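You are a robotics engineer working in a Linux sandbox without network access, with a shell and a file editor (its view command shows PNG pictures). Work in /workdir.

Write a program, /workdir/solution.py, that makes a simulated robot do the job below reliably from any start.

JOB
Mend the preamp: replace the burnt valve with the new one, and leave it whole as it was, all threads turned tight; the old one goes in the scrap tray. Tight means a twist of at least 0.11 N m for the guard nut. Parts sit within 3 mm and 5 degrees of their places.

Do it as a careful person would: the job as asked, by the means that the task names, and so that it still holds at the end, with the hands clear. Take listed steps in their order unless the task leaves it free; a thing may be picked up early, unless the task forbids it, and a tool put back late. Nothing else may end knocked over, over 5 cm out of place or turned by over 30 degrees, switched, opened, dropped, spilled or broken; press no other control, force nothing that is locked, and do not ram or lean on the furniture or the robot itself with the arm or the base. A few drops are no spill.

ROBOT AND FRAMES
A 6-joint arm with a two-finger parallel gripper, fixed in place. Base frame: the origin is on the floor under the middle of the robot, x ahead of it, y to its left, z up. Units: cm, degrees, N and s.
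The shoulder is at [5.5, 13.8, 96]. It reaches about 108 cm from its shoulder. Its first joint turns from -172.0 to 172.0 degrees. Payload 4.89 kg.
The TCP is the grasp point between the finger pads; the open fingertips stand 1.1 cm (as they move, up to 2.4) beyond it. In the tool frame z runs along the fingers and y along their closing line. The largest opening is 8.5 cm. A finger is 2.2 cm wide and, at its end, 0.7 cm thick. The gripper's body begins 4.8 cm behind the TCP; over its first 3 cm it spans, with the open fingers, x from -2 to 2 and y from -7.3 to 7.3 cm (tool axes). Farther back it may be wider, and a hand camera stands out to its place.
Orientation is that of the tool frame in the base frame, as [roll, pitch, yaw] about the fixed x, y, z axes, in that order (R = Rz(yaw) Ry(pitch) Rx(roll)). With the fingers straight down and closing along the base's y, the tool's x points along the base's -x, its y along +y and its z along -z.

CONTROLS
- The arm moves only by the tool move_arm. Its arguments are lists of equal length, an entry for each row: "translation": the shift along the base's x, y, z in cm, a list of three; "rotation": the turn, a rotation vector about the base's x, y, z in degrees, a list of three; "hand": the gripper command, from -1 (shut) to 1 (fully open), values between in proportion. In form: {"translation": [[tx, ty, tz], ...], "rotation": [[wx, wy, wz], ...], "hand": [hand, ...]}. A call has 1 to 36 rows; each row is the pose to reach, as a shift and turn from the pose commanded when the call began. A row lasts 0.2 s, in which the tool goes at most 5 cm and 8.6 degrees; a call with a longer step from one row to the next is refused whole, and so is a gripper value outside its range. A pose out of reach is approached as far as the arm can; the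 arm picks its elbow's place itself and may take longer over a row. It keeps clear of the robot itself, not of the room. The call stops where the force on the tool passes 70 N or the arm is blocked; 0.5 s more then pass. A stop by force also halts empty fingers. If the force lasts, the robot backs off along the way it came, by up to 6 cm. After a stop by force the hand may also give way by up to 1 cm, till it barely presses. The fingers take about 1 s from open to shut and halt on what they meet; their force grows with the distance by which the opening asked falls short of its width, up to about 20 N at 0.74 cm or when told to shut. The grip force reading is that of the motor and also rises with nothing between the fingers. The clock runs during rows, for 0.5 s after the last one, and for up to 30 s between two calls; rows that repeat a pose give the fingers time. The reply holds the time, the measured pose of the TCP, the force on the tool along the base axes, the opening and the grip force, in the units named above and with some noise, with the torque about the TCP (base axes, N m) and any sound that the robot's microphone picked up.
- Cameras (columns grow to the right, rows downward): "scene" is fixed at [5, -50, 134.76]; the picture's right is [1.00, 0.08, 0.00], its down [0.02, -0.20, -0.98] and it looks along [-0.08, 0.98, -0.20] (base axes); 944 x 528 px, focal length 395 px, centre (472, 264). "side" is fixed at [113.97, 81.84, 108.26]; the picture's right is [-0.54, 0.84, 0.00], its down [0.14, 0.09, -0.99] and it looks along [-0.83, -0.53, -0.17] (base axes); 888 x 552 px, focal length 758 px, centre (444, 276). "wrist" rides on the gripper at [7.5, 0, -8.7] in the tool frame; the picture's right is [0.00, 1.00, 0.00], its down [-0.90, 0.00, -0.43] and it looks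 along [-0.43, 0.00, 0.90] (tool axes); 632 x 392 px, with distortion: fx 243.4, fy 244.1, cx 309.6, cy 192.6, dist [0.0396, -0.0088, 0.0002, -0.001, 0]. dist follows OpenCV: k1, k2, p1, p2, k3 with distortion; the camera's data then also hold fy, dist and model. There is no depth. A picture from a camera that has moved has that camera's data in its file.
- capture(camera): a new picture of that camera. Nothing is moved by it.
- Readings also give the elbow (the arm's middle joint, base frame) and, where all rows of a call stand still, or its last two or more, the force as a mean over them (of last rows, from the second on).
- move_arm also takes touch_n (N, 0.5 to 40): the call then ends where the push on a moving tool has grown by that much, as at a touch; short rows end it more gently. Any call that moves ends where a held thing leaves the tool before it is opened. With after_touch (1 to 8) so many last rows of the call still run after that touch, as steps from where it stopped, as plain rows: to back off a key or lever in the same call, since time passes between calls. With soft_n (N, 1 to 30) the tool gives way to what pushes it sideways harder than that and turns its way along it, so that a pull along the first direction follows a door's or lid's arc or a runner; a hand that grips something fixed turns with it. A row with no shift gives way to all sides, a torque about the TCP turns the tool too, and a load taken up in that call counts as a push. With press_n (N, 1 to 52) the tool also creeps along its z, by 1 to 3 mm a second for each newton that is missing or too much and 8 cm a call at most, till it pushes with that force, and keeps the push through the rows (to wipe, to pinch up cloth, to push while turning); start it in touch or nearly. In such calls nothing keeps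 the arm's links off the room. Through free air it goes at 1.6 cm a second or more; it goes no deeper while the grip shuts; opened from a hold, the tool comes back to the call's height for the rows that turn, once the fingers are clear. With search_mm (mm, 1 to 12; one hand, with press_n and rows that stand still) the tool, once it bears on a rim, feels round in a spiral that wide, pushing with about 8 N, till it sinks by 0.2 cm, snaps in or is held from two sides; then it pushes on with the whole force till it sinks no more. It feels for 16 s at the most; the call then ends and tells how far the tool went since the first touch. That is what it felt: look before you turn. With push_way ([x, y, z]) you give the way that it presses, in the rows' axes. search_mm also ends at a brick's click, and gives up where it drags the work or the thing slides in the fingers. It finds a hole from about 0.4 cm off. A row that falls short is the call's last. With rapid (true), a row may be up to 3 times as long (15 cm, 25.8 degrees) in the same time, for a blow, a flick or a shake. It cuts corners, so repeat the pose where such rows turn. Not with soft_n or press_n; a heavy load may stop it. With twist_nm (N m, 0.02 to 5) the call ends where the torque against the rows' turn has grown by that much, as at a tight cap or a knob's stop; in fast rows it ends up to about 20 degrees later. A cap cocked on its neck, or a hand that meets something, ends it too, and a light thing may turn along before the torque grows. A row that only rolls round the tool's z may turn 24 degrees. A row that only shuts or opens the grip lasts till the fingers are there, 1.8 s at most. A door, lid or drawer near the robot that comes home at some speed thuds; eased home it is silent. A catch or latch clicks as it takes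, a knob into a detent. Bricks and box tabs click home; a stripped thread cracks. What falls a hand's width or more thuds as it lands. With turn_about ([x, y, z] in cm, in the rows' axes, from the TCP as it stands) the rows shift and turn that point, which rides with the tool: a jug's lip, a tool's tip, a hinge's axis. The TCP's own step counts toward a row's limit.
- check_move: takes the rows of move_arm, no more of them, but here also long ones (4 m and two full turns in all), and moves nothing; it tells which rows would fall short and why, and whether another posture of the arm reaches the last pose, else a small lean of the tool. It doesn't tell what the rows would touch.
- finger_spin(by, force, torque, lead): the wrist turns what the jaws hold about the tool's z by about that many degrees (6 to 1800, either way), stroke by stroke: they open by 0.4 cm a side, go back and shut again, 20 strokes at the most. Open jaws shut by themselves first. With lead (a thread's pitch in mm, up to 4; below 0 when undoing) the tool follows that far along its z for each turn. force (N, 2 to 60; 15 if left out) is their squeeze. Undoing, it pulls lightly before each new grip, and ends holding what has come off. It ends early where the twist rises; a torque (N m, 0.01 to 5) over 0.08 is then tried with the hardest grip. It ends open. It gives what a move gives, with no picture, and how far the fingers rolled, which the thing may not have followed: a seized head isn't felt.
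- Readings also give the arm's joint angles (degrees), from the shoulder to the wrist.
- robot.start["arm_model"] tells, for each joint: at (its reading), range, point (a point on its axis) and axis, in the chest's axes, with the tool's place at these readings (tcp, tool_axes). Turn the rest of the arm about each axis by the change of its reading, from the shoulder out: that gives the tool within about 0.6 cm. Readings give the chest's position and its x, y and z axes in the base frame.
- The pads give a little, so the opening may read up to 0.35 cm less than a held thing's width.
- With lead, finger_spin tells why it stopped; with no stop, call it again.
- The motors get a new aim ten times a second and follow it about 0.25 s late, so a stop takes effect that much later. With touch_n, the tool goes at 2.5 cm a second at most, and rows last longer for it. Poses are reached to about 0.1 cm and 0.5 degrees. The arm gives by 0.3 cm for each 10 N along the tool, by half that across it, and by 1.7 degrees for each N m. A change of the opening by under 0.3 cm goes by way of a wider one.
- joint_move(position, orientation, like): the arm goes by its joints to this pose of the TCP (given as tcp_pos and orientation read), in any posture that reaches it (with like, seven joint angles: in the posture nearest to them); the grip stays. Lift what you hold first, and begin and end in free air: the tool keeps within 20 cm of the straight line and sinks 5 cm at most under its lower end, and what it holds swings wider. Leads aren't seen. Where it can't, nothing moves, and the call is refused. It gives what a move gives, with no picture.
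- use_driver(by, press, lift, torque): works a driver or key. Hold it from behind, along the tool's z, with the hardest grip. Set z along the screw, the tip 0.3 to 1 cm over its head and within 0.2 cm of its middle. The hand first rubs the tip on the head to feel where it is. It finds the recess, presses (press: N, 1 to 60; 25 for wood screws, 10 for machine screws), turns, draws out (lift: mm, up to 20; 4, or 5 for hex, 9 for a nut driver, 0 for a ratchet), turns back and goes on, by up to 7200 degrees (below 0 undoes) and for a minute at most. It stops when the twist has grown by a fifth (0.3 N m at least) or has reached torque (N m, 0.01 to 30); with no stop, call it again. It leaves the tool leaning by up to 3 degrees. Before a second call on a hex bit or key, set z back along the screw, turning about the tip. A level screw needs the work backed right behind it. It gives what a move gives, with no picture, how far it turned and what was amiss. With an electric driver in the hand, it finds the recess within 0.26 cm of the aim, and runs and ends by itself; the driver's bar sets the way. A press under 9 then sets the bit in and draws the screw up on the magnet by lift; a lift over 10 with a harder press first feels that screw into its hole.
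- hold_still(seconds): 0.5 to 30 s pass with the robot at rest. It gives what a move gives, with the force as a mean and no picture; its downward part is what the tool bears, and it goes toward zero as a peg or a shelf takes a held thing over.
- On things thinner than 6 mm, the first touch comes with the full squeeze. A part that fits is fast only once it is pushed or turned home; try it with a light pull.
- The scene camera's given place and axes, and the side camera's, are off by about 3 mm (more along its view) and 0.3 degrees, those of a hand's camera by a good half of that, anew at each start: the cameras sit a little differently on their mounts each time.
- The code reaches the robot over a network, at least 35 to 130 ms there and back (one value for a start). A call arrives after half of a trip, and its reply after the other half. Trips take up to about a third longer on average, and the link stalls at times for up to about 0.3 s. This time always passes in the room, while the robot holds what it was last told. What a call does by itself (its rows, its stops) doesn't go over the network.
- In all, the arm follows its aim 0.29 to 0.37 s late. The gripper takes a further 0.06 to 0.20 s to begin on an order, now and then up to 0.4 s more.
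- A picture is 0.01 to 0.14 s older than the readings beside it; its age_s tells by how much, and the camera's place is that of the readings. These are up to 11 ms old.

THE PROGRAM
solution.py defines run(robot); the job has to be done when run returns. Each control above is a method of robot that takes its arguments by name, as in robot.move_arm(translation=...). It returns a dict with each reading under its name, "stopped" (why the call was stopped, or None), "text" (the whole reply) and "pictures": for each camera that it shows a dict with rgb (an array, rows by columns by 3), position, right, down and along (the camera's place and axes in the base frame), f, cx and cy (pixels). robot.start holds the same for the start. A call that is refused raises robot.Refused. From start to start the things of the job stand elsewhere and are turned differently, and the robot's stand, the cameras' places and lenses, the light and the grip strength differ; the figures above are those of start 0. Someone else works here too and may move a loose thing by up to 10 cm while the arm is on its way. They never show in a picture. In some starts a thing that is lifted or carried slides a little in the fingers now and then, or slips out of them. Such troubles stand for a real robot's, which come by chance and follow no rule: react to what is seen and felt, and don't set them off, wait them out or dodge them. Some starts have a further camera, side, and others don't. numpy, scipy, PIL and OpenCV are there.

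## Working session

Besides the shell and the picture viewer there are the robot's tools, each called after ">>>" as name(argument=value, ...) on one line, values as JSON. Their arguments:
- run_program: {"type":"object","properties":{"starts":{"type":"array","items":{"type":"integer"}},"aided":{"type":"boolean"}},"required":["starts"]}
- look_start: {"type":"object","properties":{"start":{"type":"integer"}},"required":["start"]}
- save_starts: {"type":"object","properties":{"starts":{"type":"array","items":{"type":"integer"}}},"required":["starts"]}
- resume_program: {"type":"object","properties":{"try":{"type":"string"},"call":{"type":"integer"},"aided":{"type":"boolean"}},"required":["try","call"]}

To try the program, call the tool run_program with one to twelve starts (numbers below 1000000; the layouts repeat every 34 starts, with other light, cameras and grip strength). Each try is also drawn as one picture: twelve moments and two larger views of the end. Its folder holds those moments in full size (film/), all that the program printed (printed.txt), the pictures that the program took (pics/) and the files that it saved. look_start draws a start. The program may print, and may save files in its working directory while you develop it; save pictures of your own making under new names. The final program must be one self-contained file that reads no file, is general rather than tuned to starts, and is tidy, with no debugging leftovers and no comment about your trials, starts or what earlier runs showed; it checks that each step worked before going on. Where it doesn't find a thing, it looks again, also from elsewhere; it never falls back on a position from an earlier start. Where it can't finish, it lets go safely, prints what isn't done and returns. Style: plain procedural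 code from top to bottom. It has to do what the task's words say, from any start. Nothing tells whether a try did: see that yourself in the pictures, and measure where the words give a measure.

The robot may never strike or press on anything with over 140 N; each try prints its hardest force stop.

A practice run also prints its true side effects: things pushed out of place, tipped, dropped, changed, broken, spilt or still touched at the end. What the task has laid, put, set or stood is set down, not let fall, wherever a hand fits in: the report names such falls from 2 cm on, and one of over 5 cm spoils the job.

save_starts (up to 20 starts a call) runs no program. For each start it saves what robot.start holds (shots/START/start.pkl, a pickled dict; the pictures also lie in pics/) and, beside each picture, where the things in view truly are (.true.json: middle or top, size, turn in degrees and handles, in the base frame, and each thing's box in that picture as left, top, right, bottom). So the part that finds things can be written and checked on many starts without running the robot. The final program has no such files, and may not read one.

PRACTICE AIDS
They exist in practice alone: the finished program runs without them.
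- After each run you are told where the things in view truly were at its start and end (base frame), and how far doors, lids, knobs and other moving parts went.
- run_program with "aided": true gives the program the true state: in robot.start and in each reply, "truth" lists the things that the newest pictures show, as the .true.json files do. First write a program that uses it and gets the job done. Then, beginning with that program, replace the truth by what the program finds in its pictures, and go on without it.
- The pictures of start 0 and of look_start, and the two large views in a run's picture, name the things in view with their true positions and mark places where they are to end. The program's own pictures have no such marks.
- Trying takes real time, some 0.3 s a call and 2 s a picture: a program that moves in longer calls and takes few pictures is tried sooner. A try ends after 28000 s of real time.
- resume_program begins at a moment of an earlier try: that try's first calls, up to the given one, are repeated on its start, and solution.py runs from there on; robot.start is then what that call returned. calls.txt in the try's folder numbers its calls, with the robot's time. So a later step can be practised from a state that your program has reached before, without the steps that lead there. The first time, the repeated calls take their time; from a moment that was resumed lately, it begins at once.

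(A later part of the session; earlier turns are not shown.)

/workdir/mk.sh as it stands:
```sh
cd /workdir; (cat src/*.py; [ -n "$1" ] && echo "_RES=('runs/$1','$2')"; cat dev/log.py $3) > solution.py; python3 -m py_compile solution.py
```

```bash
cd /workdir && cat src/40_find.py src/50_hold.py
```

```text
# ---------------------------------------------------------------- finding things

def share(pic, colour, points, pose):
    """Of these points of a thing that are in clear view, the part that shows this colour; a half if none is in view."""
    uv = project(pic, placed(np.array(points, float), pose))[None]
    return (sample(coloured(pic, colour), uv).sum() + 1) / (sample(pic["clear"], uv).sum() + 2) if len(points) else 0.5


def patches(pic, name, ground, count=3):
    """Poses at which a patch of the thing's colour and size shows in a picture, with their scores."""
    colour, length, width, height, middle = LOOKS[kind(name)]
    cell = min(0.3, width / 8)
    place, R = camera(pic)
    drop = place[2] - S["bench"] - ground - height
    grid = level_grid(place + drop * (R[:, 2] * [0.6, 0.6, 0] - UP), min(1.2 * drop, 50), cell)
    mask = sample(coloured(pic, colour), project(pic, grid))
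    if name in LIES and not ground:
        mask *= on_map(np.maximum(S["was bare"], (height_map(2) > 0) & (height_map(0) == 0)), grid)
    stamp = level_grid(np.zeros(3), cell * np.ceil((np.hypot(length, width) / 2 + 1) / cell), cell)
    yaws, scores = np.arange(0, 180, 6) if length != width else [0], []
    for yaw in yaws:
        x, y, _ = np.abs(stamp @ spin_z(yaw)).transpose(2, 0, 1)
        beyond = np.maximum(x - length / 2, y - width / 2) if length != width else np.hypot(x, y) - width / 2
        inside, band = beyond < 0, (beyond > 0) & (beyond < 1)
        kernel = np.float32(inside / inside.sum() - band / band.sum())
        scores.append(cv2.filter2D(mask, -1, kernel, borderType=cv2.BORDER_CONSTANT))
    score, best, poses = np.max(scores, 0), np.argmax(scores, 0), []
    for _ in range(count):
        at = np.unravel_index(score.argmax(), score.shape)
        if score[at] < 0.15:
            break
        for yaw in yaws[best[at]] + np.array([0, 180] if middle.any() else [0]):
            poses.append((score[at], np.r_[grid[at] - height * UP - spin_z(yaw) @ middle, yaw]))
        score[np.linalg.norm(grid - grid[at], axis=2) < width] = 0
    return poses


def closed_preamps(pic):
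    """Poses of the closed preamp, with their merit, from each two brass spots that could be its nuts."""
    mask = cv2.morphologyEx(coloured(pic, "brass").astype(np.uint8), cv2.MORPH_CLOSE, np.ones((3, 3)))
    _, _, stats, centres = cv2.connectedComponentsWithStats(mask)
    spots = [ray(pic, centres[k]) for k in np.argsort(-stats[:, 4])[1:15] if stats[k, 4] >= 8]
    lid = [(x, y, GUARD_TOP) for x in (-1.5, 0, 1.5) for y in (-1.5, 0, 1.5)]
    deck = [(x, y, CHASSIS_TOP) for x in range(-11, 5) for y in (-3.3, 3.3)]
    found = []
    for a, b in permutations(spots, 2):
        drop = 2 * STUD_X / np.linalg.norm(b - a)
        foot = camera(pic)[0] + drop * (a + b) / 2 - (NUT_TOP - 0.2) * UP
        pose = np.r_[foot, np.degrees(np.arctan2(b[1] - a[1], b[0] - a[0]))]
        if 10 < drop < 70 and share(pic, "dark", lid, pose) > 0.6:
            pose, merit = fit([pic], shape_of("preamp"), pose, free=(0, 1, 2, 3), reaches=(3, 2, 1.5))
            found.append((merit + share(pic, "red", deck, pose), pose))
    return found


def right_way_round(pic, name, pose):
    """A penalty for taking one end of the holder or the preamp for the other."""
    if name == "holder":
        angle = np.arange(24) * np.pi / 12
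        ring = np.stack([HOLE_SPACING + 1.05 * np.cos(angle), 1.05 * np.sin(angle), 1.2 + 0 * angle], 1)
        return -sample(pic["tones"], project(pic, placed(ring, pose))[None])[0].std(0).sum()
    if name == "preamp":
        return -share(pic, "red", [(x, y, 8) for x in (-10, -9, -8) for y in (-1, 0, 1)], pose)
    return 0.0


def measure(pics, name, pose, reaches=(5, 3, 2, 1.5)):
    return fit(pics, shape_of(name), pose, free=(0, 1) if is_round(name) else (0, 1, 3), reaches=reaches)


def best(fits):
    return max(fits, key=lambda item: item[1])


def refine(pics, name, pose):
    """The best of the fits that start from a pose, from a rough fit, and from small changes of that."""
    rough, _ = measure(pics, name, pose, reaches=(8, 5, 3))
    nudges = [(0, 0, 0), (0, 0.2, 0), (0, -0.2, 0), (0, 0, 1.2), (0, 0, -1.2)] + [(x, 0, 0) for x in (-0.9, -0.55, -0.2, 0.2, 0.55, 0.9)]
    starts = [np.r_[placed(np.array([x, y, 0]), rough), rough[3] + yaw] for x, y, yaw in nudges]
    return best(measure(pics, name, start, reaches=(3, 2, 1.5)) for start in (pose, *starts))


def sightings(pic, name, ground=0.0):
    """Poses at which a picture seems to show a thing, with their scores, the likeliest first."""
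    found = []
    for score, pose in patches(pic, name, ground):
        pose, merit = measure([pic], name, pose, reaches=(6, 4, 2, 1.5))
        if merit > 0.3:
            found.append((score + merit + right_way_round(pic, name, pose), pose))
    return sorted(found, key=lambda item: -item[0])


def is_there(pics, name, pose, merit):
    """Whether a fitted pose agrees with the pictures in its edges and its colour."""
    colour, length, width, height, middle = LOOKS[kind(name)]
    face = middle + level_grid(UP, 0.44, 0.04).reshape(-1, 3) * [length, width, height]
    shares = [share(pic, colour, face[in_sight(shape_of(name), eye_of(pic, pose), face, 0)], pose) for pic in pics]
    by_edges = merit > 0.56 and np.mean(shares) > 0.35 and name != "preamp"
    by_colour = merit > 0.42 and np.mean(shares) > 0.65 and (name == "preamp" or name in LIES or "valve" in name)
    return by_edges or by_colour


def inspect(name, pose, yaws):
    """Measure a thing from close above the pose; None if it is not there."""
    for _ in range(2):
        if name == "preamp":
            pics = [look_at(name, pose, pose[3] + np.array([90, -90, 60, -60, 120, -120]), 6.5, 18),
                    look_at(name, pose, pose[3] + np.array([0, 180]), 5.5, 18)]
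        else:
            pics = [look_at(name, placed(LOOKS[kind(name)][4], pose), yaws)]
        found, merit = refine(pics, name, pose)
        if name == "holder":
            other = np.r_[placed(np.array([HOLE_SPACING, 0, 0]), found), found[3] + 180]
            if right_way_round(pics[0], name, other) > right_way_round(pics[0], name, found):
                found, merit = refine(pics, name, other)
        if not is_there(pics, name, found, merit):
            return None
        if np.linalg.norm(found[:2] - pose[:2]) < 1.5:
            break
        pose = found
    return found


def overviews(name, last):
    """Pictures in which to seek a thing: round its last place first, if it has one."""
    if last is not None:
        for turned in (0, 90, 180):
            yield look_at(name, last, heading() + turned, ahead=5, height=28)
    yield from look_outs(name)


def locate(name, yaws=None):
    """Bring a thing's pose up to date; if it is not at its last place, seek it.

    The preamp's pose is first measured from many sides, so it is kept while later pictures agree with it.
    """
    yaws = heading() if yaws is None else yaws
    last = WHERE.get(name)
    found = None if last is None else inspect(name, last, yaws)
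    views, tried = overviews(name, last), []
    while found is None:
        pic = next(views, None)
        if pic is None:
            raise Lost(name) if name in SEATS else GiveUp(f"the {name} was not found")
        seen = [pose for _, pose in sightings(pic, name) if last is None or np.linalg.norm(pose[:2] - last[:2]) < 25]
        for pose in [pose for pose in seen if name != "preamp" or abs(wrap(pose[3] - last[3])) < 90][:2]:
            if found is None and sum(np.linalg.norm(pose[:2] - old[:2]) < 2 for old in tried) < 2:
                tried.append(pose)
                found = inspect(name, pose, yaws)
    if name in SEATS:
        found[3] = last[3] + wrap(found[3] - last[3], 180)
    if name == "preamp":
        play = 0.2 if "guard" in FITTED else 0.1
        if np.linalg.norm(found[:2] - last[:2]) < play and abs(wrap(found[3] - last[3])) < 1:
            found = last
    WHERE[name] = found
    return found


def fallen_sightings(pic, name, spot, radius):
    """Sightings near a spot of a part in any way that it can lie, on the bench or on the preamp, the likeliest first."""
    found, built = [], height_map(0)
    for way in [None] + [way for way in TOPPLED if name.endswith(way.split(" ", 1)[1])]:
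        LIES[name] = way
        for ground in (0, CHASSIS_TOP, GUARD_TOP)[:2 + ("guard" in FITTED)]:
            for score, pose in sightings(pic, name, ground):
                far = np.linalg.norm(pose[:2] - spot[:2])
                if far < radius and abs(on_map(built, pose[None, None, :3]).item() - ground) < 0.3:
                    found.append((score - 0.02 * far - 0.3 * (ground > 0), way, pose))
    return sorted(found, key=lambda item: -item[0])


def upside_down(name, pose):
    """Whether a standing shield, seen aslant, lacks the hole in its top, or a standing guard lets the shut fingers in."""
    if name == "shield":
        pic = look_at("preamp", pose, heading(), ahead=2)
        return fit([pic], dict(shape_of(name), rounds=[]), pose, free=(0, 1), reaches=(3, 1.5))[1] < 0.6
    fingers(0)
    travel(*viewpoint(pose, pose[3] + np.array([0, 180]), 0, 0))
    touched = descend(pose[:3] + 8 * UP, step=0.3, touch_n=2)
    rise()
    return not touched


def cap_first(pic, pose):
    """The pose of the lying new valve, pointing to the end with the mirror cap, which shows the stronger contrasts."""
    end = level_grid(UP, 1, 0.1).reshape(-1, 3) * [0.5, 0.7, 1.6] + [1.7, 0, 0]
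    return max((pose, pose + [0, 0, 0, 180]), key=lambda way: sample(pic["tones"], project(pic, placed(end, way))[None])[0].std(0).sum())


def find_fallen(name, spot):
    """Seek a part round a spot and note how it lies; its pose, pointing as nearly as it can like the spot's."""
    tried = []
    for pic in overviews("preamp", spot):
        for _, _, rough in fallen_sightings(pic, name, spot, 35)[:4]:
            if sum(np.linalg.norm(rough[:2] - old[:2]) < 2 for old in tried) > 2:
                continue
            close = look_at("preamp", rough, heading() + 90 * len(tried), height=rough[2] - S["bench"] + 14)
            tried.append(rough)
            for _, LIES[name], pose in fallen_sightings(close, name, rough, 4)[:1]:
                pose, merit = refine([close], name, pose)
                if is_there([close], name, pose, merit):
                    pose[3] = spot[3] + (0 if is_round(name) else wrap(pose[3] - spot[3], 180))
                    if kind(name) in ("guard", "shield", "inverted guard", "inverted shield"):
                        LIES[name] = "inverted " + name if upside_down(name, pose) else None
                    return cap_first(close, pose) if kind(name) == "lying new valve" else pose
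    raise GiveUp(f"the {name} was not found after it fell")


def still_there(name):
    """Whether a thing has stayed at its place, seen from where the hand is."""
    pose, merit = measure([look(name)], name, WHERE[name], reaches=(3, 2, 1.5))
    return merit > 0.35 and np.linalg.norm(pose[:2] - WHERE[name][:2]) < 0.4


def in_tray():
    """Whether the burnt valve shows against the blue inside of the tray."""
    pose = locate("tray")
    inside = level_grid(UP, 1, 0.05).reshape(-1, 3) * [3.8, 2.8, 1.5]
    return share(look_at("tray", pose, heading(), ahead=1), "warm", inside, pose) > 0.025


def find_preamp():
    """Find the closed preamp, learn the bench's height from it, and true up the camera's mounting on it."""
    for pic in look_outs("preamp"):
        merit, pose = max(closed_preamps(pic), key=lambda item: item[0], default=(0, None))
        if merit < 0.95:
            continue
        S["bench"] = pose[2] + 1
        pics = [look_at("preamp", pose, pose[3] + np.array([90, -90]), ahead=6, height=27)]
        merit, pose = max(closed_preamps(pics[0]), key=lambda item: item[0], default=(0, None))
        if merit < 0.95:
            continue
        S["bench"] = pose[2] + 0.5
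        for yaw, ahead, height in ((180, 4, 25), (180, 3, 0), (135, 4, 18), (90, 7.5, 0), (45, 4, 18), (0, 4, 25), (0, 3, 0)):
            pics.append(look_at("preamp", pose, pose[3] + yaw + np.array([0, 180]), ahead, height))
        shape = shape_of("preamp")
        pose, _ = fit(pics, shape, pose, reaches=(8, 6, 4, 3), mount=True)
        if min(fit([pic], shape, pose, reaches=(1.5,))[1] for pic in pics) < 0.4:
            MOUNT[:] = 0
            continue
        fingers(0)
        travel(pose[:3], S["R"])
        if move(pose[:3] + (GUARD_TOP + 1.2) * UP, step=0.15, touch_n=2):
            pose[2] = S["bench"] = measured()[0][2] - 2.4 - GUARD_TOP
            WHERE["preamp"], _ = fit(pics, shape, pose, reaches=(6, 4, 3, 2, 1.5, 1.5), mount=True)
        rise()
        fingers(8.5)
        if "preamp" in WHERE:
            S.update({"middle": WHERE["preamp"][:3], "was bare": 0})
            return
    raise GiveUp("the preamp was not found")

# ---------------------------------------------------------------- handling parts

def grip_pose(name, foot, yaw, lean):
    """The tool pose that has the middle of the pads on a part's axis."""
    R = pointing(yaw, lean)
    return foot[:3] + (PARTS[kind(name)]["grip"] - 1.4) * UP - 1.4 * R[:, 2], R


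def wrist_points(p, R):
    """Points on the axes of the wrist's housings and of the forearm's end."""
    ahead, across, _ = spin_z(posture(p, R)[1]).T
    centre = p - S["hand"] * R[:, 2]
    corner = centre + S["wrist"] * unit(np.cross(across, R[:, 2]))
    return np.array([centre, (centre + corner) / 2] + [corner - a * across - b * ahead for a, b in
                                                       ((0, 0), (5, 0), (10, 0), (15, 0), (14, 6), (14, 12), (14, 18))])


def clearance(points, foot):
    """Least distance from points to the known things, save those that the part at this foot stands on or is."""
    least = np.inf
    for name, pose in WHERE.items():
        local, own = ((q - pose[:3]) @ spin_z(pose[3]) for q in (points, foot[:3]))
        for low, high in solids(shape_of(name)):
            if (own[:2] < low[:2]).any() or (own[:2] > high[:2]).any():
                least = min(least, np.linalg.norm(local - np.clip(local, low, high), axis=1).min())
    return least


def grip_cost(name, foot, yaw, lean):
    """How poorly a grip suits: without bound if it is out of reach or if the hand has no room."""
    part = PARTS[kind(name)]
    p, R = grip_pose(name, foot, yaw, lean)
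    if not reachable(p + 1.2 * UP, R, 0.15) or clearance(wrist_points(p, R), foot) < 6:
        return np.inf
    hand = hand_points(part["width"]) @ R.T
    top = np.r_[p[:2], S["bench"] + NUT_TOP + 1.2 + part["grip"]]
    room = min(clearance(within_reach(q, R) + hand, foot) for q in (p, (p + top) / 2))
    return np.inf if room < 0.2 else 0.6 * np.linalg.norm(within_reach(top, R) - top) + 3 * max(0, 1.5 - room)


def choose_grip(name, stations):
    """A lean that suits all stations (foot, yaws in order of liking), and the first one's yaw."""
    most = PARTS[kind(name)]["lean"]
    least, choice = np.inf, None
    for lean in [S["lean"]] if S["load"] else [most * k / 6 for k in sorted(range(-6, 7), key=abs)]:
        total = 1.4 * abs(lean) / most
        if total < least:
            picks = [min((grip_cost(name, foot, yaw, lean) + 0.01 * rank, yaw) for rank, yaw in enumerate(yaws))
                     for foot, yaws in stations]
            total += sum(pick[0] for pick in picks)
            if total < least:
                least, choice = total, (lean, picks[0][1])
    if choice is None:
        raise GiveUp(f"there is no way to get at the {name} or its place")
    return choice


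def any_yaw(first):
    return first + np.array(sorted(range(-165, 181, 15), key=abs))


def straddle(name, foot, yaw, lean):
    """Bring the open fingers down on both sides of a part; whether the way was free."""
    p, R = grip_pose(name, foot, yaw, lean)
    travel(p, R)
    fingers(PARTS[kind(name)]["width"] + 2)
    if descend(p + 0.3 * UP):
        rise()
        return False
    settle(p, R)
    return True


def centre(name, foot, yaw):
    """Shut the fingers on a round part crosswise to the grip that is to follow; where that leaves its foot."""
    lean, across = choose_grip(name, [(foot, yaw + np.array([90, -90, 60, -60, 0]))])
    if not straddle(name, foot, across, lean):
        return foot
    fingers(0)
    at, axes = measured()
    fingers(PARTS[kind(name)]["width"] + 2)
    return foot + (at - foot) @ axes[:, 1] * axes[:, 1] * [1, 1, 0]


def take_up(name, foot, lean):
    """Shut the fingers on a part, and if it is held, note where it sits in them."""
    width = PARTS[kind(name)]["width"]
    if abs(fingers(0) - width) > 0.4:
        fingers(width + 2)
        rise()
        return False
    at, axes = measured()
    S.update(load=name, lean=lean, foot=(foot[:3] - at) @ axes * [1, 0, 1], upright=pointing(0, lean).T)
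    WHERE.pop(name, None)
    FITTED.discard(name)
    return True


def load_foot():
    at, axes = measured()
    return at + axes @ S["foot"]


def release():
    width, S["load"] = PARTS[kind(S["load"])]["width"], None
    fingers(width + 1.6)
    rise()


def set_down(foot, yaw, highest=1.1, ground=None):
    """Stand the load at a place and let go, provided that it meets its ground there, at about the right height."""
    R = pointing(yaw, S["lean"])
    p = foot[:3] - R @ S["foot"]
    travel(p, R)
    touched = descend(p + 1.2 * UP) or move(p - 2 * UP, step=0.15, touch_n=2)
    if not touched or load_foot()[2] - foot[2] > highest or (ground and not still_there(ground)):
        rise()
        return False
    release()
    return True


def room_map(free):
    """A map of how far each place is from the nearest one that is not free."""
    framed = cv2.copyMakeBorder(free.astype(np.uint8), 1, 1, 1, 1, cv2.BORDER_CONSTANT, value=0)
    return 0.5 * cv2.distanceTransform(framed, cv2.DIST_L2, 5)[1:-1, 1:-1]


def places(room, name, refused=()):
    """Places where a part fits on the bench, led by those that are roomy and near the preamp, yet out of the hand's way."""
    radius, grid = radius_of(name), bench_grid()
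    reach = np.linalg.norm((grid - S["base"])[..., :2], axis=2)
    cost = np.linalg.norm(grid - WHERE["preamp"][:3], axis=2) + 8 * np.maximum(0, radius + 4 - room) + np.maximum(0, reach - 80)
    for tall in (WHERE["preamp"][:3], placed(np.array([-9, 0, 0]), WHERE["preamp"]), WHERE["holder"][:3], WHERE["tray"][:3]):
        cost += 4 * np.maximum(0, 14 - np.linalg.norm(grid - tall, axis=2))
    good = (room > radius + 0.5) & (reach > 45) & (reach < 87)
    for place in refused:
        good &= np.linalg.norm(grid - place, axis=2) > radius + 10
    return grid[good][cost[good].argsort()]


def free_place(name, refused=()):
    """Look for a place for a part; a nut leaves the best one for the guard."""
    for pic in look_outs(None):
        room = room_map(bare_bench(pic))
        kept = places(room, "guard")[:1] if kind(name) == "nut" and "guard" in FITTED else []
        for place in places(room, name, [*kept, *refused]):
            return place
    raise GiveUp(f"there is no bare place for the {name}")


def work_place(name):
    """A pose on the bench that points to where the hand can lean far: over bare bench, or out over its edge."""
    bare = 0
    for looks, pic in enumerate(look_outs(None)):
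        bare = np.maximum(bare, bare_bench(pic))
        room = room_map(bare)
        bench = cv2.fillConvexPoly(0 * bare, cv2.convexHull(np.argwhere(room > 2)[:, ::-1].astype(np.int32)), 1)
        air = room_map(bare + 1 - bench)
        for place in places(room, name)[::5] if looks else []:
            for yaw in posture(place, pointing(0))[1] + np.array([120, -120, 145, -145, 100, -100]):
                beside = place + np.array([[6], [12]]) * spin_z(yaw)[:, 0]
                if on_map(air, beside[None]).min() > 5 - 0.6 * looks and all(
                        grip_cost(name, place + z * UP, yaw + swing + 180 * (lean < 0), lean) < np.inf
                        for lean, z in ((45, -1), (-45, 1)) for swing in (-10, 10)):
                    return np.r_[place, yaw]
    raise GiveUp(f"there is no room to stand the {name} up")


def resting_place(name, refused=()):
    """Where a part stands while it is off the preamp: the burnt valve in the tray, on its near side if that is far off."""
    if name != "burnt valve":
        return free_place(name, refused)
    middle = locate("tray")[:3] + TRAY_FLOOR * UP
    return middle - np.clip((np.linalg.norm((middle - S["base"])[:2]) - 90) / 4, 0, 1.8) * outward(middle)


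def put_aside(place=None):
    """Stand the load at its resting place, and note where, with the tool's yaw."""
    name, refused = S["load"], []
    for highest in (1.1, 1.1, 1.6):
        if place is None:
            place = resting_place(name, refused)
        _, yaw = choose_grip(name, [(place, any_yaw(heading()[0]))])
        if set_down(place, yaw, highest, "tray" if name == "burnt valve" else None):
            if name != "burnt valve":
                WHERE[name] = np.r_[place, yaw]
            return
        refused.append(place)
        place = None
    raise GiveUp(f"the {name} could not be set down")


def stand_at(pose, yaw):
    """Set the load down at a pose, or else anywhere."""
    name = S["load"]
    if set_down(pose, yaw, highest=2.5):
        WHERE[name] = pose
    else:
        put_aside()


def tip_over(name, pose):
    """Give a part a quarter turn that raises the end to which its pose points.

    The hand leans by 45 degrees toward that end to take it, and rolls half round to set it down.
    Its camera is on the low side where the grip is high.
    """
    _, length, width, height, _ = LOOKS[kind(name)]
    along, lean = spin_z(pose[3])[:, 0], 45 if height <= length else -45
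    yaw = pose[3] + 180 * (lean < 0)
    pads = pose[:3] + max(length / 2 - 1.5, 0.3) * along + max(height - 1.5, 1.7) * UP
    foot = pads - (PARTS[kind(name)]["grip"] - 1.4) * UP
    if straddle(name, foot, yaw, lean) and take_up(name, pose[:3] + height / 2 * UP - length / 2 * along, -lean):
        stand_at(pose + [0, 0, 0, 180], yaw + 180)


def handhold(name, pose, goal):
    """A grip from above on a fallen part that also suits the goal: its foot, lean and yaw; None if the hand has no room."""
    yaws = any_yaw(pose[3]) if is_round(name) else pose[3] + np.array([0, 180])
    for part_of_length in (0,) if is_round(name) else (0, 0.15, -0.15, 0.3, -0.3):
        foot = placed(np.array([part_of_length * LOOKS[kind(name)][1], 0, 0]), pose)
        try:
            return foot, *choose_grip(name, [(foot, yaws), (goal, any_yaw(0))])
        except GiveUp:
            continue
    return None


def drag(name, pose):
    """Press lightly on a part with the shut fingers, and draw it the way that gives it the most room."""
    _, length, width, height, _ = LOOKS[kind(name)]
    body = placed(level_grid(UP / 2, 0.5, 0.125).reshape(-1, 3) * [length, width, height], pose)
    top, choices = pose[:3] + (height + 2.4) * UP, []
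    for bearing in range(0, 360, 15):
        way = spin_z(bearing)[:, 0]
        rooms = [clearance(body + far * way, pose) for far in (0, 1, 2.5, 5)]
        if min(rooms) > rooms[0] - 0.2 and on_map(S["was bare"], (body + 7 * way)[None]).mean() > 0.8:
            choices += [(rooms[-1], way, R) for R in map(pointing, bearing + np.array([0, 180, 90, -90])) if all(
                reachable(p, R) and clearance(p + hand_points(0) @ R.T, pose) > 0.1 for p in (top, top + 4 * way))]
    if not choices:
        raise GiveUp(f"there is no way to get at the {name}")
    _, way, R = max(choices, key=lambda item: item[0])
    travel(top, R)
    fingers(0)
    descend(top + 1.5 * UP)
    move(top - 0.8 * UP, step=0.15, touch_n=2.5)
    move(S["p"] + 4 * way, step=0.3, touch_n=12)
    rise()


def bring_out(name, pose, goal):
    """Lift a fallen part and set it down at the goal, the burnt valve in the tray; if it is hemmed in, drag it a little way."""
    grip = handhold(name, pose, goal)
    if grip is None:
        return drag(name, pose)
    foot, lean, yaw = grip
    if straddle(name, foot, yaw, lean) and take_up(name, pose, lean):
        if name == "burnt valve":
            return put_aside(goal)
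        stand_at(goal, goal[3] + (0 if is_round(name) else yaw - pose[3]))


def lead_shift():
    """How far the load stands from its seat, taken at the face that meets the preamp first."""
    lead = PARTS[kind(S["load"])]["lead"] * UP
    return load_foot() + measured()[1] @ S["upright"] @ lead - lead - seat(S["load"])[:3]


def tap(R, aim, height):
    """From this height, lower the load till it touches, aimed that far beside its seat; how far from the seat it stands."""
    lead = PARTS[kind(S["load"])]["lead"] * UP
    settle(seat(S["load"])[:3] + aim + lead + height * UP, R, S["foot"] + S["upright"] @ lead)
    move(S["p"] - (height + 1) * UP, step=0.1, touch_n=2.5)
    return lead_shift()


def follow_slide(R):
    """Note how far the load has slid in the fingers: the shield by sight, other parts by a light touch beside their seat."""
    name, part = S["load"], PARTS[kind(S["load"])]
    if name != "shield":
        slide = part["missed"] - tap(R, 0.5 * R[:, 1], lead_shift()[2])[2]
        move(S["p"] + 0.3 * UP)
    else:
        move(rest=2)
        pic, pose = look(name), np.r_[load_foot(), 0]
        found, merit = best(fit([pic], shape_of(name), pose + [0, 0, z, 0], free=(1, 2), reaches=(3, 2, 1.5), feet=True)
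                            for z in np.arange(-1.6, 1.3, 0.4))
        slide = found[2] - pose[2] if merit > 0.45 and abs(found[2] - pose[2]) > 0.2 else 0
    S["foot"] = S["foot"] + slide * S["upright"] @ UP


def feel_in(yaw):
    """Lower the load onto its seat, tapping round the likeliest places till it goes on; whether it went home."""
    name, part = S["load"], PARTS[kind(S["load"])]
    R = pointing(yaw, S["lean"])
    p = seat(name)[:3] - R @ S["foot"]
    travel(p, R)
    if descend(p + part["free"] * UP, step=0.4, touch_n=3):
        move(S["p"] + 0.4 * UP)
    if lead_shift()[2] > part["free"] + 1.5:
        return False
    S["heard"] = ""
    follow_slide(R)
    shifts = level_grid(np.zeros(3), 0.4, 0.02)
    spread = np.linalg.norm(shifts, axis=2)
    belief = np.exp(-0.5 * (spread / 0.06) ** 2) + 0.06 * np.exp(-0.5 * (spread / 0.15) ** 2)
    for _ in range(18):
        aim = shifts.reshape(-1, 3)[(cv2.GaussianBlur(belief, (0, 0), 2.5) * (spread < part["seek"])).argmax()]
        shift = tap(R, aim, lead_shift()[2])
        snapped = "snap" in S["heard"] and kind(name) == "valve"
        if snapped or shift[2] < (part["missed"] + part["on"]) / 2:
            touched = move(S["p"] - 1.2 * UP, step=0.1, touch_n=part["push"])
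            return touched and (snapped or abs(lead_shift()[2] - part["on"]) < 0.3)
        if shift[2] > part["missed"] + 0.3:
            break
        belief *= 1 - 0.8 * np.exp(-(np.linalg.norm((shifts - shift)[..., :2], axis=2) / 0.07) ** 4)
        move(S["p"] + (max(0, part["missed"] - shift[2]) + 0.25) * UP)
    return False


def spin(by, **limit):
    """Turn the nut between the fingers, following its thread."""
    reading = note(S["robot"].finger_spin(by=by, force=20 if by < 0 else 15, lead=float(np.copysign(0.8, by)), **limit))
    S["width"] = PARTS["nut"]["width"] + 0.9
    return reading
```

```bash
cd /workdir && cat src/60_job.py; cat dev/drop.py; cat dev/log.py; cat fl.py sm.py
```

```text
# ---------------------------------------------------------------- the job

def yaws_on_preamp(name):
    """Nuts are held with the wrist in mid-range; for other parts the fingers close across the line of the studs."""
    if kind(name) == "nut":
        return [posture(seat(name)[:3], pointing(0))[1]]
    return WHERE["preamp"][3] + np.array([0, 180])


def survey():
    find_preamp()
    locate("holder")
    locate("tray")


def grip_on_seat(name, stations=()):
    """Take hold of a part on the preamp, in a way that also suits these further stations; whether it is held."""
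    lean, yaw = choose_grip(name, [(seat(name), yaws_on_preamp(name)), *stations])
    return straddle(name, seat(name), yaw, lean) and take_up(name, seat(name), lean)


def leave_on():
    FITTED.add(S["load"])
    release()


def lift_off():
    """Draw the load straight up from its seat; if it is stuck, leave it there."""
    name = S["load"]
    if move(S["p"] + 1.2 * UP, step=0.3, touch_n=PARTS[kind(name)]["pull"]):
        leave_on()
        raise GiveUp(f"the {name} is stuck")
    rise()


def unscrew(name):
    """If the load is a nut, turn it off its stud."""
    if kind(name) != "nut":
        return
    for _ in range(5):
        stopped = spin(-1800)["stopped"]
        if stopped:
            break
    if "come off" not in (stopped or ""):
        leave_on()
        raise GiveUp(f"the {name} did not come off")
    fingers(0)
    S.update(lean=0, upright=pointing(0).T, foot=PARTS["nut"]["grip"] * UP)


def take_off(name):
    if name not in FITTED:
        return
    place = resting_place(name)
    for _ in range(3):
        locate("preamp")
        if grip_on_seat(name, [(place, any_yaw(yaws_on_preamp(name)[0]))]):
            break
    else:
        raise Lost(name)
    unscrew(name)
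    lift_off()
    put_aside(place)
    if name in WHERE:
        locate(name)
    elif not in_tray():
        raise Lost(name)


def fetch(name):
    """Take a part from the bench, or the new valve from its holder."""
    thing = name if name in WHERE else "holder"
    for _ in range(4):
        pose = locate(thing, None if thing == "holder" else WHERE[name][3] + np.array([0, 180]))
        foot = pose[:3] + (HOLDER_FLOOR * UP if thing == "holder" else 0)
        yaws = pose[3] + np.array([0, 180]) if name == "guard" else any_yaw(yaws_on_preamp(name)[0] if thing == "holder" else pose[3])
        lean, yaw = choose_grip(name, [(foot, yaws), (seat(name), yaws_on_preamp(name))])
        travel(foot, pointing(yaw), rest=2)
        if not still_there(thing):
            continue
        if thing not in ("guard", "holder"):
            foot = centre(name, foot, yaw)
        if straddle(name, foot, yaw, lean) and take_up(name, foot, lean):
            move(S["p"] + 1.2 * UP, step=0.3)
            return
    raise GiveUp(f"the {name} could not be gripped")


def seen_on_seat(name):
    """Whether a part shows on its seat, seen from above it."""
    move(rest=2)
    pose, merit = measure([look("preamp")], name, seat(name), reaches=(4, 2, 1.5))
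    return merit > 0.3 and np.linalg.norm(pose[:2] - seat(name)[:2]) < 0.4


def press_valve():
    """Send the new valve home again after it has sprung loose."""
    locate("preamp")
    if not grip_on_seat("new valve"):
        raise Lost("new valve")
    move(S["p"] - 1.2 * UP, step=0.1, touch_n=PARTS["valve"]["push"])
    leave_on()


def tighten(name):
    """Run a nut down its stud and turn it tight; the last, lower torques are for a grip that slips at the first."""
    yaw, lean, rolled = heading()[0], S["lean"], 0
    S["load"] = None
    FITTED.add(name)
    move(S["p"] + 0.05 * UP)
    for by, torque in ((270, 0.15), (900, 0.15), (900, 0.15), (720, 0.15), (540, 0.135), (540, 0.125)):
        reading = spin(by, torque=torque)
        rolled += abs(reading["fingers rolled"])
        if reading["stopped"]:
            break
        height = max(0.15, PARTS["nut"]["on"] - 0.08 * rolled / 360)
        settle(*grip_pose(name, seat(name)[:3] + height * UP, yaw, lean))
    fingers(3.7)
    rise()
    if "torque" not in (reading["stopped"] or "") or rolled < 1500:
        raise GiveUp(f"the {name} did not turn down tight")


def put_on(name):
    take_off(name)
    locate("preamp")
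    place = WHERE[name][:3] if name in WHERE else None
    fetch(name)
    for last_try in (False, True):
        _, yaw = choose_grip(name, [(seat(name), yaws_on_preamp(name))])
        travel(seat(name), pointing(yaw, S["lean"]), rest=2)
        if last_try or not still_there("preamp"):
            locate("preamp")
            _, yaw = choose_grip(name, [(seat(name), yaws_on_preamp(name))])
        home = feel_in(yaw)
        loosened = name == "shield" and "pop" in S["heard"]
        if home and not loosened:
            break
        lift_off()
        if loosened or last_try:
            put_aside(place)
            if loosened:
                press_valve()
            raise GiveUp(f"the {name} did not go on")
    if kind(name) == "nut":
        return tighten(name)
    leave_on()
    if not seen_on_seat(name):
        raise Lost(name)


def retrieve(name):
    """Find a part that has left the fingers, and stand it upright on the bench; the burnt valve goes in the tray."""
    spot, goal = WHERE.pop(name, np.r_[measured()[0], heading()[0]]), None
    FITTED.discard(name)
    LIES.pop(name, None)
    if np.linalg.norm(spot[:2] - seat(name)[:2]) < 4:
        place = resting_place(name)
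        if grip_on_seat(name, [(place, any_yaw(0))]):
            unscrew(name)
            lift_off()
            return put_aside(place)
    if name == "burnt valve" and in_tray():
        return
    for _ in range(16):
        pose = WHERE[name] = find_fallen(name, spot)
        if name == "burnt valve":
            bring_out(name, pose, resting_place(name))
        elif not LIES[name] and pose[2] < S["bench"] + 1 and handhold(name, pose, seat(name)):
            del LIES[name]
            return
        else:
            goal = work_place(name) if goal is None else goal
            if LIES[name] and np.linalg.norm(pose[:3] - goal[:3]) < 2.5 and abs(wrap(pose[3] - goal[3])) < 15:
                tip_over(name, pose)
            else:
                bring_out(name, pose, goal)
        if name not in WHERE:
            return
        spot = WHERE.pop(name)
    raise GiveUp(f"the {name} could not be stood up again")


def persist(step, name):
    """Do a step, and after a mishap set things right and try it again."""
    lost = None
    for tries_left in range(5, -1, -1):
        try:
            if lost:
                retrieve(lost)
                lost = None
            return step(name)
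        except Lost as part:
            lost = str(part)
        except GiveUp:
            if S["load"] or lost or tries_left < 3:
                raise
            rise()
    raise GiveUp(f"the {lost} keeps slipping")


def let_go():
    """Lower whatever is held till it stands on something, let go of it, and take the hand clear."""
    try:
        if S["load"]:
            rise()
            set_down(free_place(S["load"]), heading()[0], highest=np.inf)
    except (GiveUp, Lost, S["robot"].Refused):
        pass
    try:
        if S["load"]:
            S["load"] = None
            descend(np.r_[S["p"][:2], S["bench"] + 2], step=0.4, touch_n=3)
        fingers(max(S["width"], S["reading"]["opening"] + 1))
        move([*S["p"][:2], max(S["p"][2], S["base"][2] + 8)], step=1.5)
    except (GiveUp, S["robot"].Refused):
        pass


def run(robot):
    S.update(robot=robot, width=8.5, load=None, heard="", wood=np.array([0.26, 0.58, 5.0]))
    FITTED.update({"inner nut", "outer nut", "guard", "shield", "burnt valve"})
    note(robot.start)
    learn_arm(robot.start)
    steps = [(take_off, name) for name in ("outer nut", "inner nut", "guard", "shield", "burnt valve")]
    steps += [(put_on, name) for name in ("new valve", "shield", "guard", "inner nut", "outer nut")]
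    try:
        survey()
        while steps:
            persist(*steps[0])
            steps.pop(0)
        print("Done: the new valve is in, the preamp is closed and tight, and the burnt valve is in the scrap tray.")
    except (GiveUp, Lost, robot.Refused) as reason:
        left = "; ".join(f"{'take off' if step is take_off else 'put on'} the {name}" for step, name in steps)
        print(f"Stopped: {reason}. Not done: {left}.")
    let_go()

# ---- dev: drops made by opening the fingers at a random moment of a carry
_rng = None; _D = dict(due=None, inside=0); _P = globals().get('_P', dict(nut=.4, guard=.6, shield=.6, valve=.6)); _SEEN = set()
_tu = take_up
def take_up(name, foot, lean):
    global _rng
    if _rng is None: _rng = np.random.default_rng(int(S['robot'].start['pictures']['wrist']['rgb'].sum()) + _SEED)
    r = _tu(name, foot, lean); key = (name, _D['step']); _D['due'] = None
    if r and not _D['inside'] and key not in _SEEN:
        _SEEN.add(key)
        if _rng.random() < _P[kind(name)]: _D['due'] = _rng.uniform(2, 8); _D['t0'] = S['reading']['t'] + 1e6 * (kind(name) == 'nut' and _D['step'] == 'take_off')
    return r
_un = unscrew
def unscrew(name):
    _un(name)
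    if kind(name) == 'nut': _D['t0'] = S['reading']['t'] + 1
_send = send
def send(poses, **stops):
    if S['load'] and _D['due'] is not None:
        t = S['reading']['t'] - _D['t0']; p = S['p']
        for k, (q, _) in enumerate(poses):
            t += max(.2, np.linalg.norm(q - p) / 2.5 * ('touch_n' in stops)); p = q
            if t > _D['due']:
                _D['due'] = None; w = PARTS[kind(S['load'])]['width']; rows = (poses + [poses[-1]] * 3)[:k + 3][-36:]
                note(S['robot'].move_arm(translation=[(p - S['p']).tolist() for p, _ in rows], rotation=[turn_vector(R @ S['R'].T).tolist() for _, R in rows],
                     hand=[-1.0] * (len(rows) - 3) + [(w + 1.2) / 4.25 - 1] * 3, **stops))
                L('!!! DROP', S['load'], 'at', (load_foot() - WHERE['preamp'][:3]) @ spin_z(WHERE['preamp'][3]))
                S['width'] = w + 1.2; _send([(S['p'], S['R'])] * 2); _send([(S['p'] + UP, S['R'])])
                name, S['load'] = S['load'], None; S['width'] = 0
                raise Lost(name)
    return _send(poses, **stops)
_rt = retrieve
def retrieve(name):
    _D['inside'] = 1
    try: return _rt(name)
    finally: _D['inside'] = 0
_ps = persist
def persist(step, name):
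    _D['step'] = step.__name__; _ps(step, name)
_SEED = 3


# ---- dev logging
import pickle, sys, time
np.set_printoptions(precision=2, suppress=True, linewidth=200)
_LOG = open('log.txt', 'w'); _T = {}; _K = {}
def L(*a):
    print(f"{S['reading']['t']:7.1f}", *a, file=_LOG, flush=True)
def _f(v):
    if isinstance(v, dict): return 'pic'
    if isinstance(v, (list, tuple)): return '[' + ' '.join(_f(x) for x in v[:6]) + ']'
    if isinstance(v, np.ndarray): return 'R' if v.ndim > 1 else str(v[:6])
    return f'{v:.2f}' if isinstance(v, float) else str(v)
def _wrap(name, args=True):
    fn = globals()[name]
    def w(*a, **k):
        S['depth'] = S.get('depth', 0) + 1
        try: r = fn(*a, **k)
        finally: S['depth'] -= 1
        L('  ' * S['depth'] + name, *(map(_f, a[:1] if not args else a)), '->', _f(r)); return r
    globals()[name] = w
for _n in 'locate still_there straddle take_up set_down free_place feel_in seen_on_seat unscrew tighten retrieve press_valve find_preamp is_there find_fallen upside_down tip_over bring_out in_tray centre work_place drag'.split(): _wrap(_n)
for _n in 'inspect choose_grip'.split(): _wrap(_n, False)
_look = look
def look(wanted=None):
    pic = _look(wanted); got = _C.last
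    S['npic'] = S.get('npic', 0) + 1; tag = f"{S['npic']:03d}_{str(wanted).split()[-1]}"; truth = got.get('truth')
    pickle.dump(dict(pic={k: v for k, v in pic.items() if k not in ('light', 'tones')}, truth=truth, mount=MOUNT.copy(), where=dict(WHERE), fitted=set(FITTED), lies=dict(LIES), bench=S.get('bench'), wood=S['wood'], bare=np.packbits(np.asarray(S.get('was bare', 0)) > 0),
                     r={k: v for k, v in S['reading'].items() if k not in ('pictures', 'truth')}), open(tag + '.pkl', 'wb'))
    ex = ''
    at, axes = measured()
    for t in truth or []:
        c = np.array(t.get('centre', t.get('top', [0, 0, 0]))); n = t['name']
        if S['load'] and kind(S['load']) == n.split()[-1] and np.linalg.norm(c - at) < 4.5:
            ex += f" inhand {(c - at) @ axes} foot {S['foot']} tilt {t.get('tilt')}"
        elif n in ('valve preamp', 'valve holder', 'scrap tray', 'scrap'):
            if n in _K and np.linalg.norm(c - _K[n]) > .25: ex += f' MOVED {n} {_K[n]} {c}'
            _K[n] = c
    L('      pic', tag, ex)
    return pic
_note = note
def note(r):
    _note(r); st = (r['stopped'] or '')[:90] if 'stopped' in r else ''
    if 'as much as was asked' in (r.get('stopped') or ''): st = 'TOUCH'
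    if st or r.get('heard') or 'fingers rolled' in r:
        L('      *', st, r.get('heard', ''), r['tcp_pos'], r['orientation'], 'F', r['force'], 'w', r['opening'], r.get('fingers rolled', ''),
          ('foot ' + str(lead_shift())) if S.get('load') and np.linalg.norm(load_foot() - seat(S['load'])[:3]) < 7 else '')
    return r
_run = run
def run(robot):
    t0 = time.time()
    try: _run(robot)
    except Exception as e:
        import traceback; L('!!! CRASH', traceback.format_exc()); print('CRASH', repr(e))
    finally:
        L('END', MOUNT, S.get('bench')); print('t', S['reading']['t'], 'real', round(time.time() - t0))
_share = share
def share(pic, colour, points, pose):
    v = _share(pic, colour, points, pose)
    if {'is_there','in_tray','upside_down'} & set((sys._getframe(1).f_code.co_name, sys._getframe(2).f_code.co_name)): L('        share', colour, round(float(v), 2), len(points))
    return v
import os
class _Count:
    def __init__(s, rb): s.rb = rb; s.n = 0; s.Refused = rb.Refused; s.start = rb.start
    def __getattr__(s, k):
        fn = getattr(s.rb, k)
        def w(*a, **kw):
            s.n += 1; s.last = fn(*a, **kw); return s.last
        return w
_RES = globals().get('_RES')
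def _step(name):
    fn = globals()[name]
    def w(*a):
        global _RES
        key = (a[0].__name__ + ':' + a[1]) if a else name
        if _RES:
            if key != _RES[1]: return
            d = pickle.load(open(f'/workdir/{_RES[0]}/state_{key}.pk', 'rb')); _RES = None
            S.update(d['S']); WHERE.clear(); WHERE.update(d['W']); FITTED.clear(); FITTED.update(d['F']); MOUNT[:] = d['M']; LIES.update(d.get('LI', {})); _C.n = d['n']
        else:
            move()
        pickle.dump(dict(S={k: v for k, v in S.items() if k not in ('robot', 'reading', 'dbg', 'depth')}, W=WHERE, LI=LIES, F=FITTED, M=MOUNT, n=_C.n), open(f'state_{key}.pk', 'wb'))
        L('=== STEP', key, 'call', _C.n, 'real', round(time.time() - _T0))
        return fn(*a)
    globals()[name] = w
for _n in 'survey persist'.split(): _step(_n)
for _c in (GiveUp, Lost):
    _c.__init__ = lambda s, m: (L('!!!', type(s).__name__, m), Exception.__init__(s, m))[1]
_fs = follow_slide
def follow_slide(R):
    f = S['foot']; _fs(R); L('    follow_slide', f, S['foot'])
_measure = measure
def measure(pics, name, pose, **k):
    r = _measure(pics, name, pose, **k)
    if sys._getframe(1).f_code.co_name in ('still_there', 'seen_on_seat'): L('        measure', name, r[0] - pose, round(float(r[1]), 2))
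    return r
_refine = refine
def refine(pics, name, pose):
    r = _refine(pics, name, pose); L('        refine', name, r[0] - pose, round(float(r[1]), 2)); return r
_fsi = fallen_sightings
def fallen_sightings(pic, name, spot, radius):
    r = _fsi(pic, name, spot, radius)
    tr = [(t['centre'], t['yaw'], t['tilt']) for t in _C.last.get('truth') or [] if t['name'].split()[-1] == name.split()[-1] and np.linalg.norm(np.array(t['centre'][:2]) - spot[:2]) < 25 and (t['name'] == name or 'valve' not in name)]
    L('        fallen', [f'{s:.2f} {w} {p.round(1)}' for s, w, p in r[:4]], 'TRUE', tr); return r
_run2 = run
def run(robot):
    global _C, _T0
    _C = _Count(robot); _T0 = time.time()
    if 'arm_model' not in robot.start: robot.start.update({k: v for k, v in pickle.load(open('/workdir/shots/0/start.pkl', 'rb')).items() if k == 'arm_model'})
    _run2(_C)
import sys,re
for d in sys.argv[1:]:
    print('#####',d); on=False; first=True
    for l in open(d+'/log.txt'):
        if '!!!' in l: on=True; first=True
        if 'STEP' in l: on=False
        if not on: continue
        l=re.sub(r'\s+',' ',l.strip()).replace('[ ','[')
        if 'fallen [' in l:
            if first: print('       ',l[l.index('TRUE'):][:150]); first=False
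        elif re.search(r'!!!|find_fallen|upside_down|tip_over|bring_out|in_tray|work_place|drag|-> False|retrieve',l) and 'is_there' not in l and 'Lost' not in l:
            l=re.sub(r'(find_fallen|tip_over|bring_out|upside_down|straddle|take_up|set_down|drag) .*->',r'\1',l).replace(' None',''); print('  ',l[:90]); first=first or bool(re.search('tip_over|bring_out|drag',l))
"""compact summary of runs"""
import sys,re,glob,numpy as np
for d in sys.argv[1:]:
    out=[]; cur=''
    for l in open(d+'/log.txt'):
        t=l.split()[0] if l.split() else ''
        if 'STEP' in l:
            out.append(cur); k=l.split('STEP')[1].split(' call')[0].strip(); cur=f" | {k.replace('take_off:','-').replace('put_on:','+').replace(' nut','').replace(' valve','')}"
        elif '!!!' in l: cur+=f' [{t} '+l.split('!!!')[1].strip()[:60]+']'
        elif 'MOVED' in l: cur+=' '+l[l.index('MOVED'):].strip()
        elif 'follow_slide' in l:
            a,b=re.findall(r'\[(.*?)\]',l); cur+=f" s{float(b.split()[2])-float(a.split()[2]):+.2f}"
        elif 'TOUCH' in l and 'foot [' in l and '+' in cur[:5]:
            f=re.search(r'foot \[(.*?)\]',l).group(1).split(); cur+=f" {float(f[2]):.2f}".replace('0.','.')+('S' if 'snap' in l else '')+('P' if 'pop' in l else '')
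        elif re.search(r'\*.*(thud|crack|pop)',l) and 'burnt' not in cur: cur+=f' <{t} '+re.search(r'thud|crack|pop',l).group(0)+'>'
        elif re.search(r'(straddle|take_up|set_down|still_there|seen_on_seat|feel_in) .*-> False',l): cur+=f' !{re.search("straddle|take_up|set_down|still_there|seen_on_seat|feel_in",l).group(0)}@{t}'
        elif re.search(r'inspect .*-> None',l): cur+=f' ?{l.split()[2]}@{t}'
        elif 'END' in l: cur+=f' END {t}'
    print(d[5:],''.join(out)+cur)
```

```bash
cd /workdir && ./mk.sh "" "" dev/drop.py && tail -3 solution.py && ls runs | tail -12
```

```text
def persist(step, name):
    _D['step'] = step.__name__; _ps(step, name)
_SEED = 3
032_start6
032_start7
033_start1
033_start11
033_start2
033_start3
033_start4
033_start5
033_start6
033_start7
033_start8
033_start9
```

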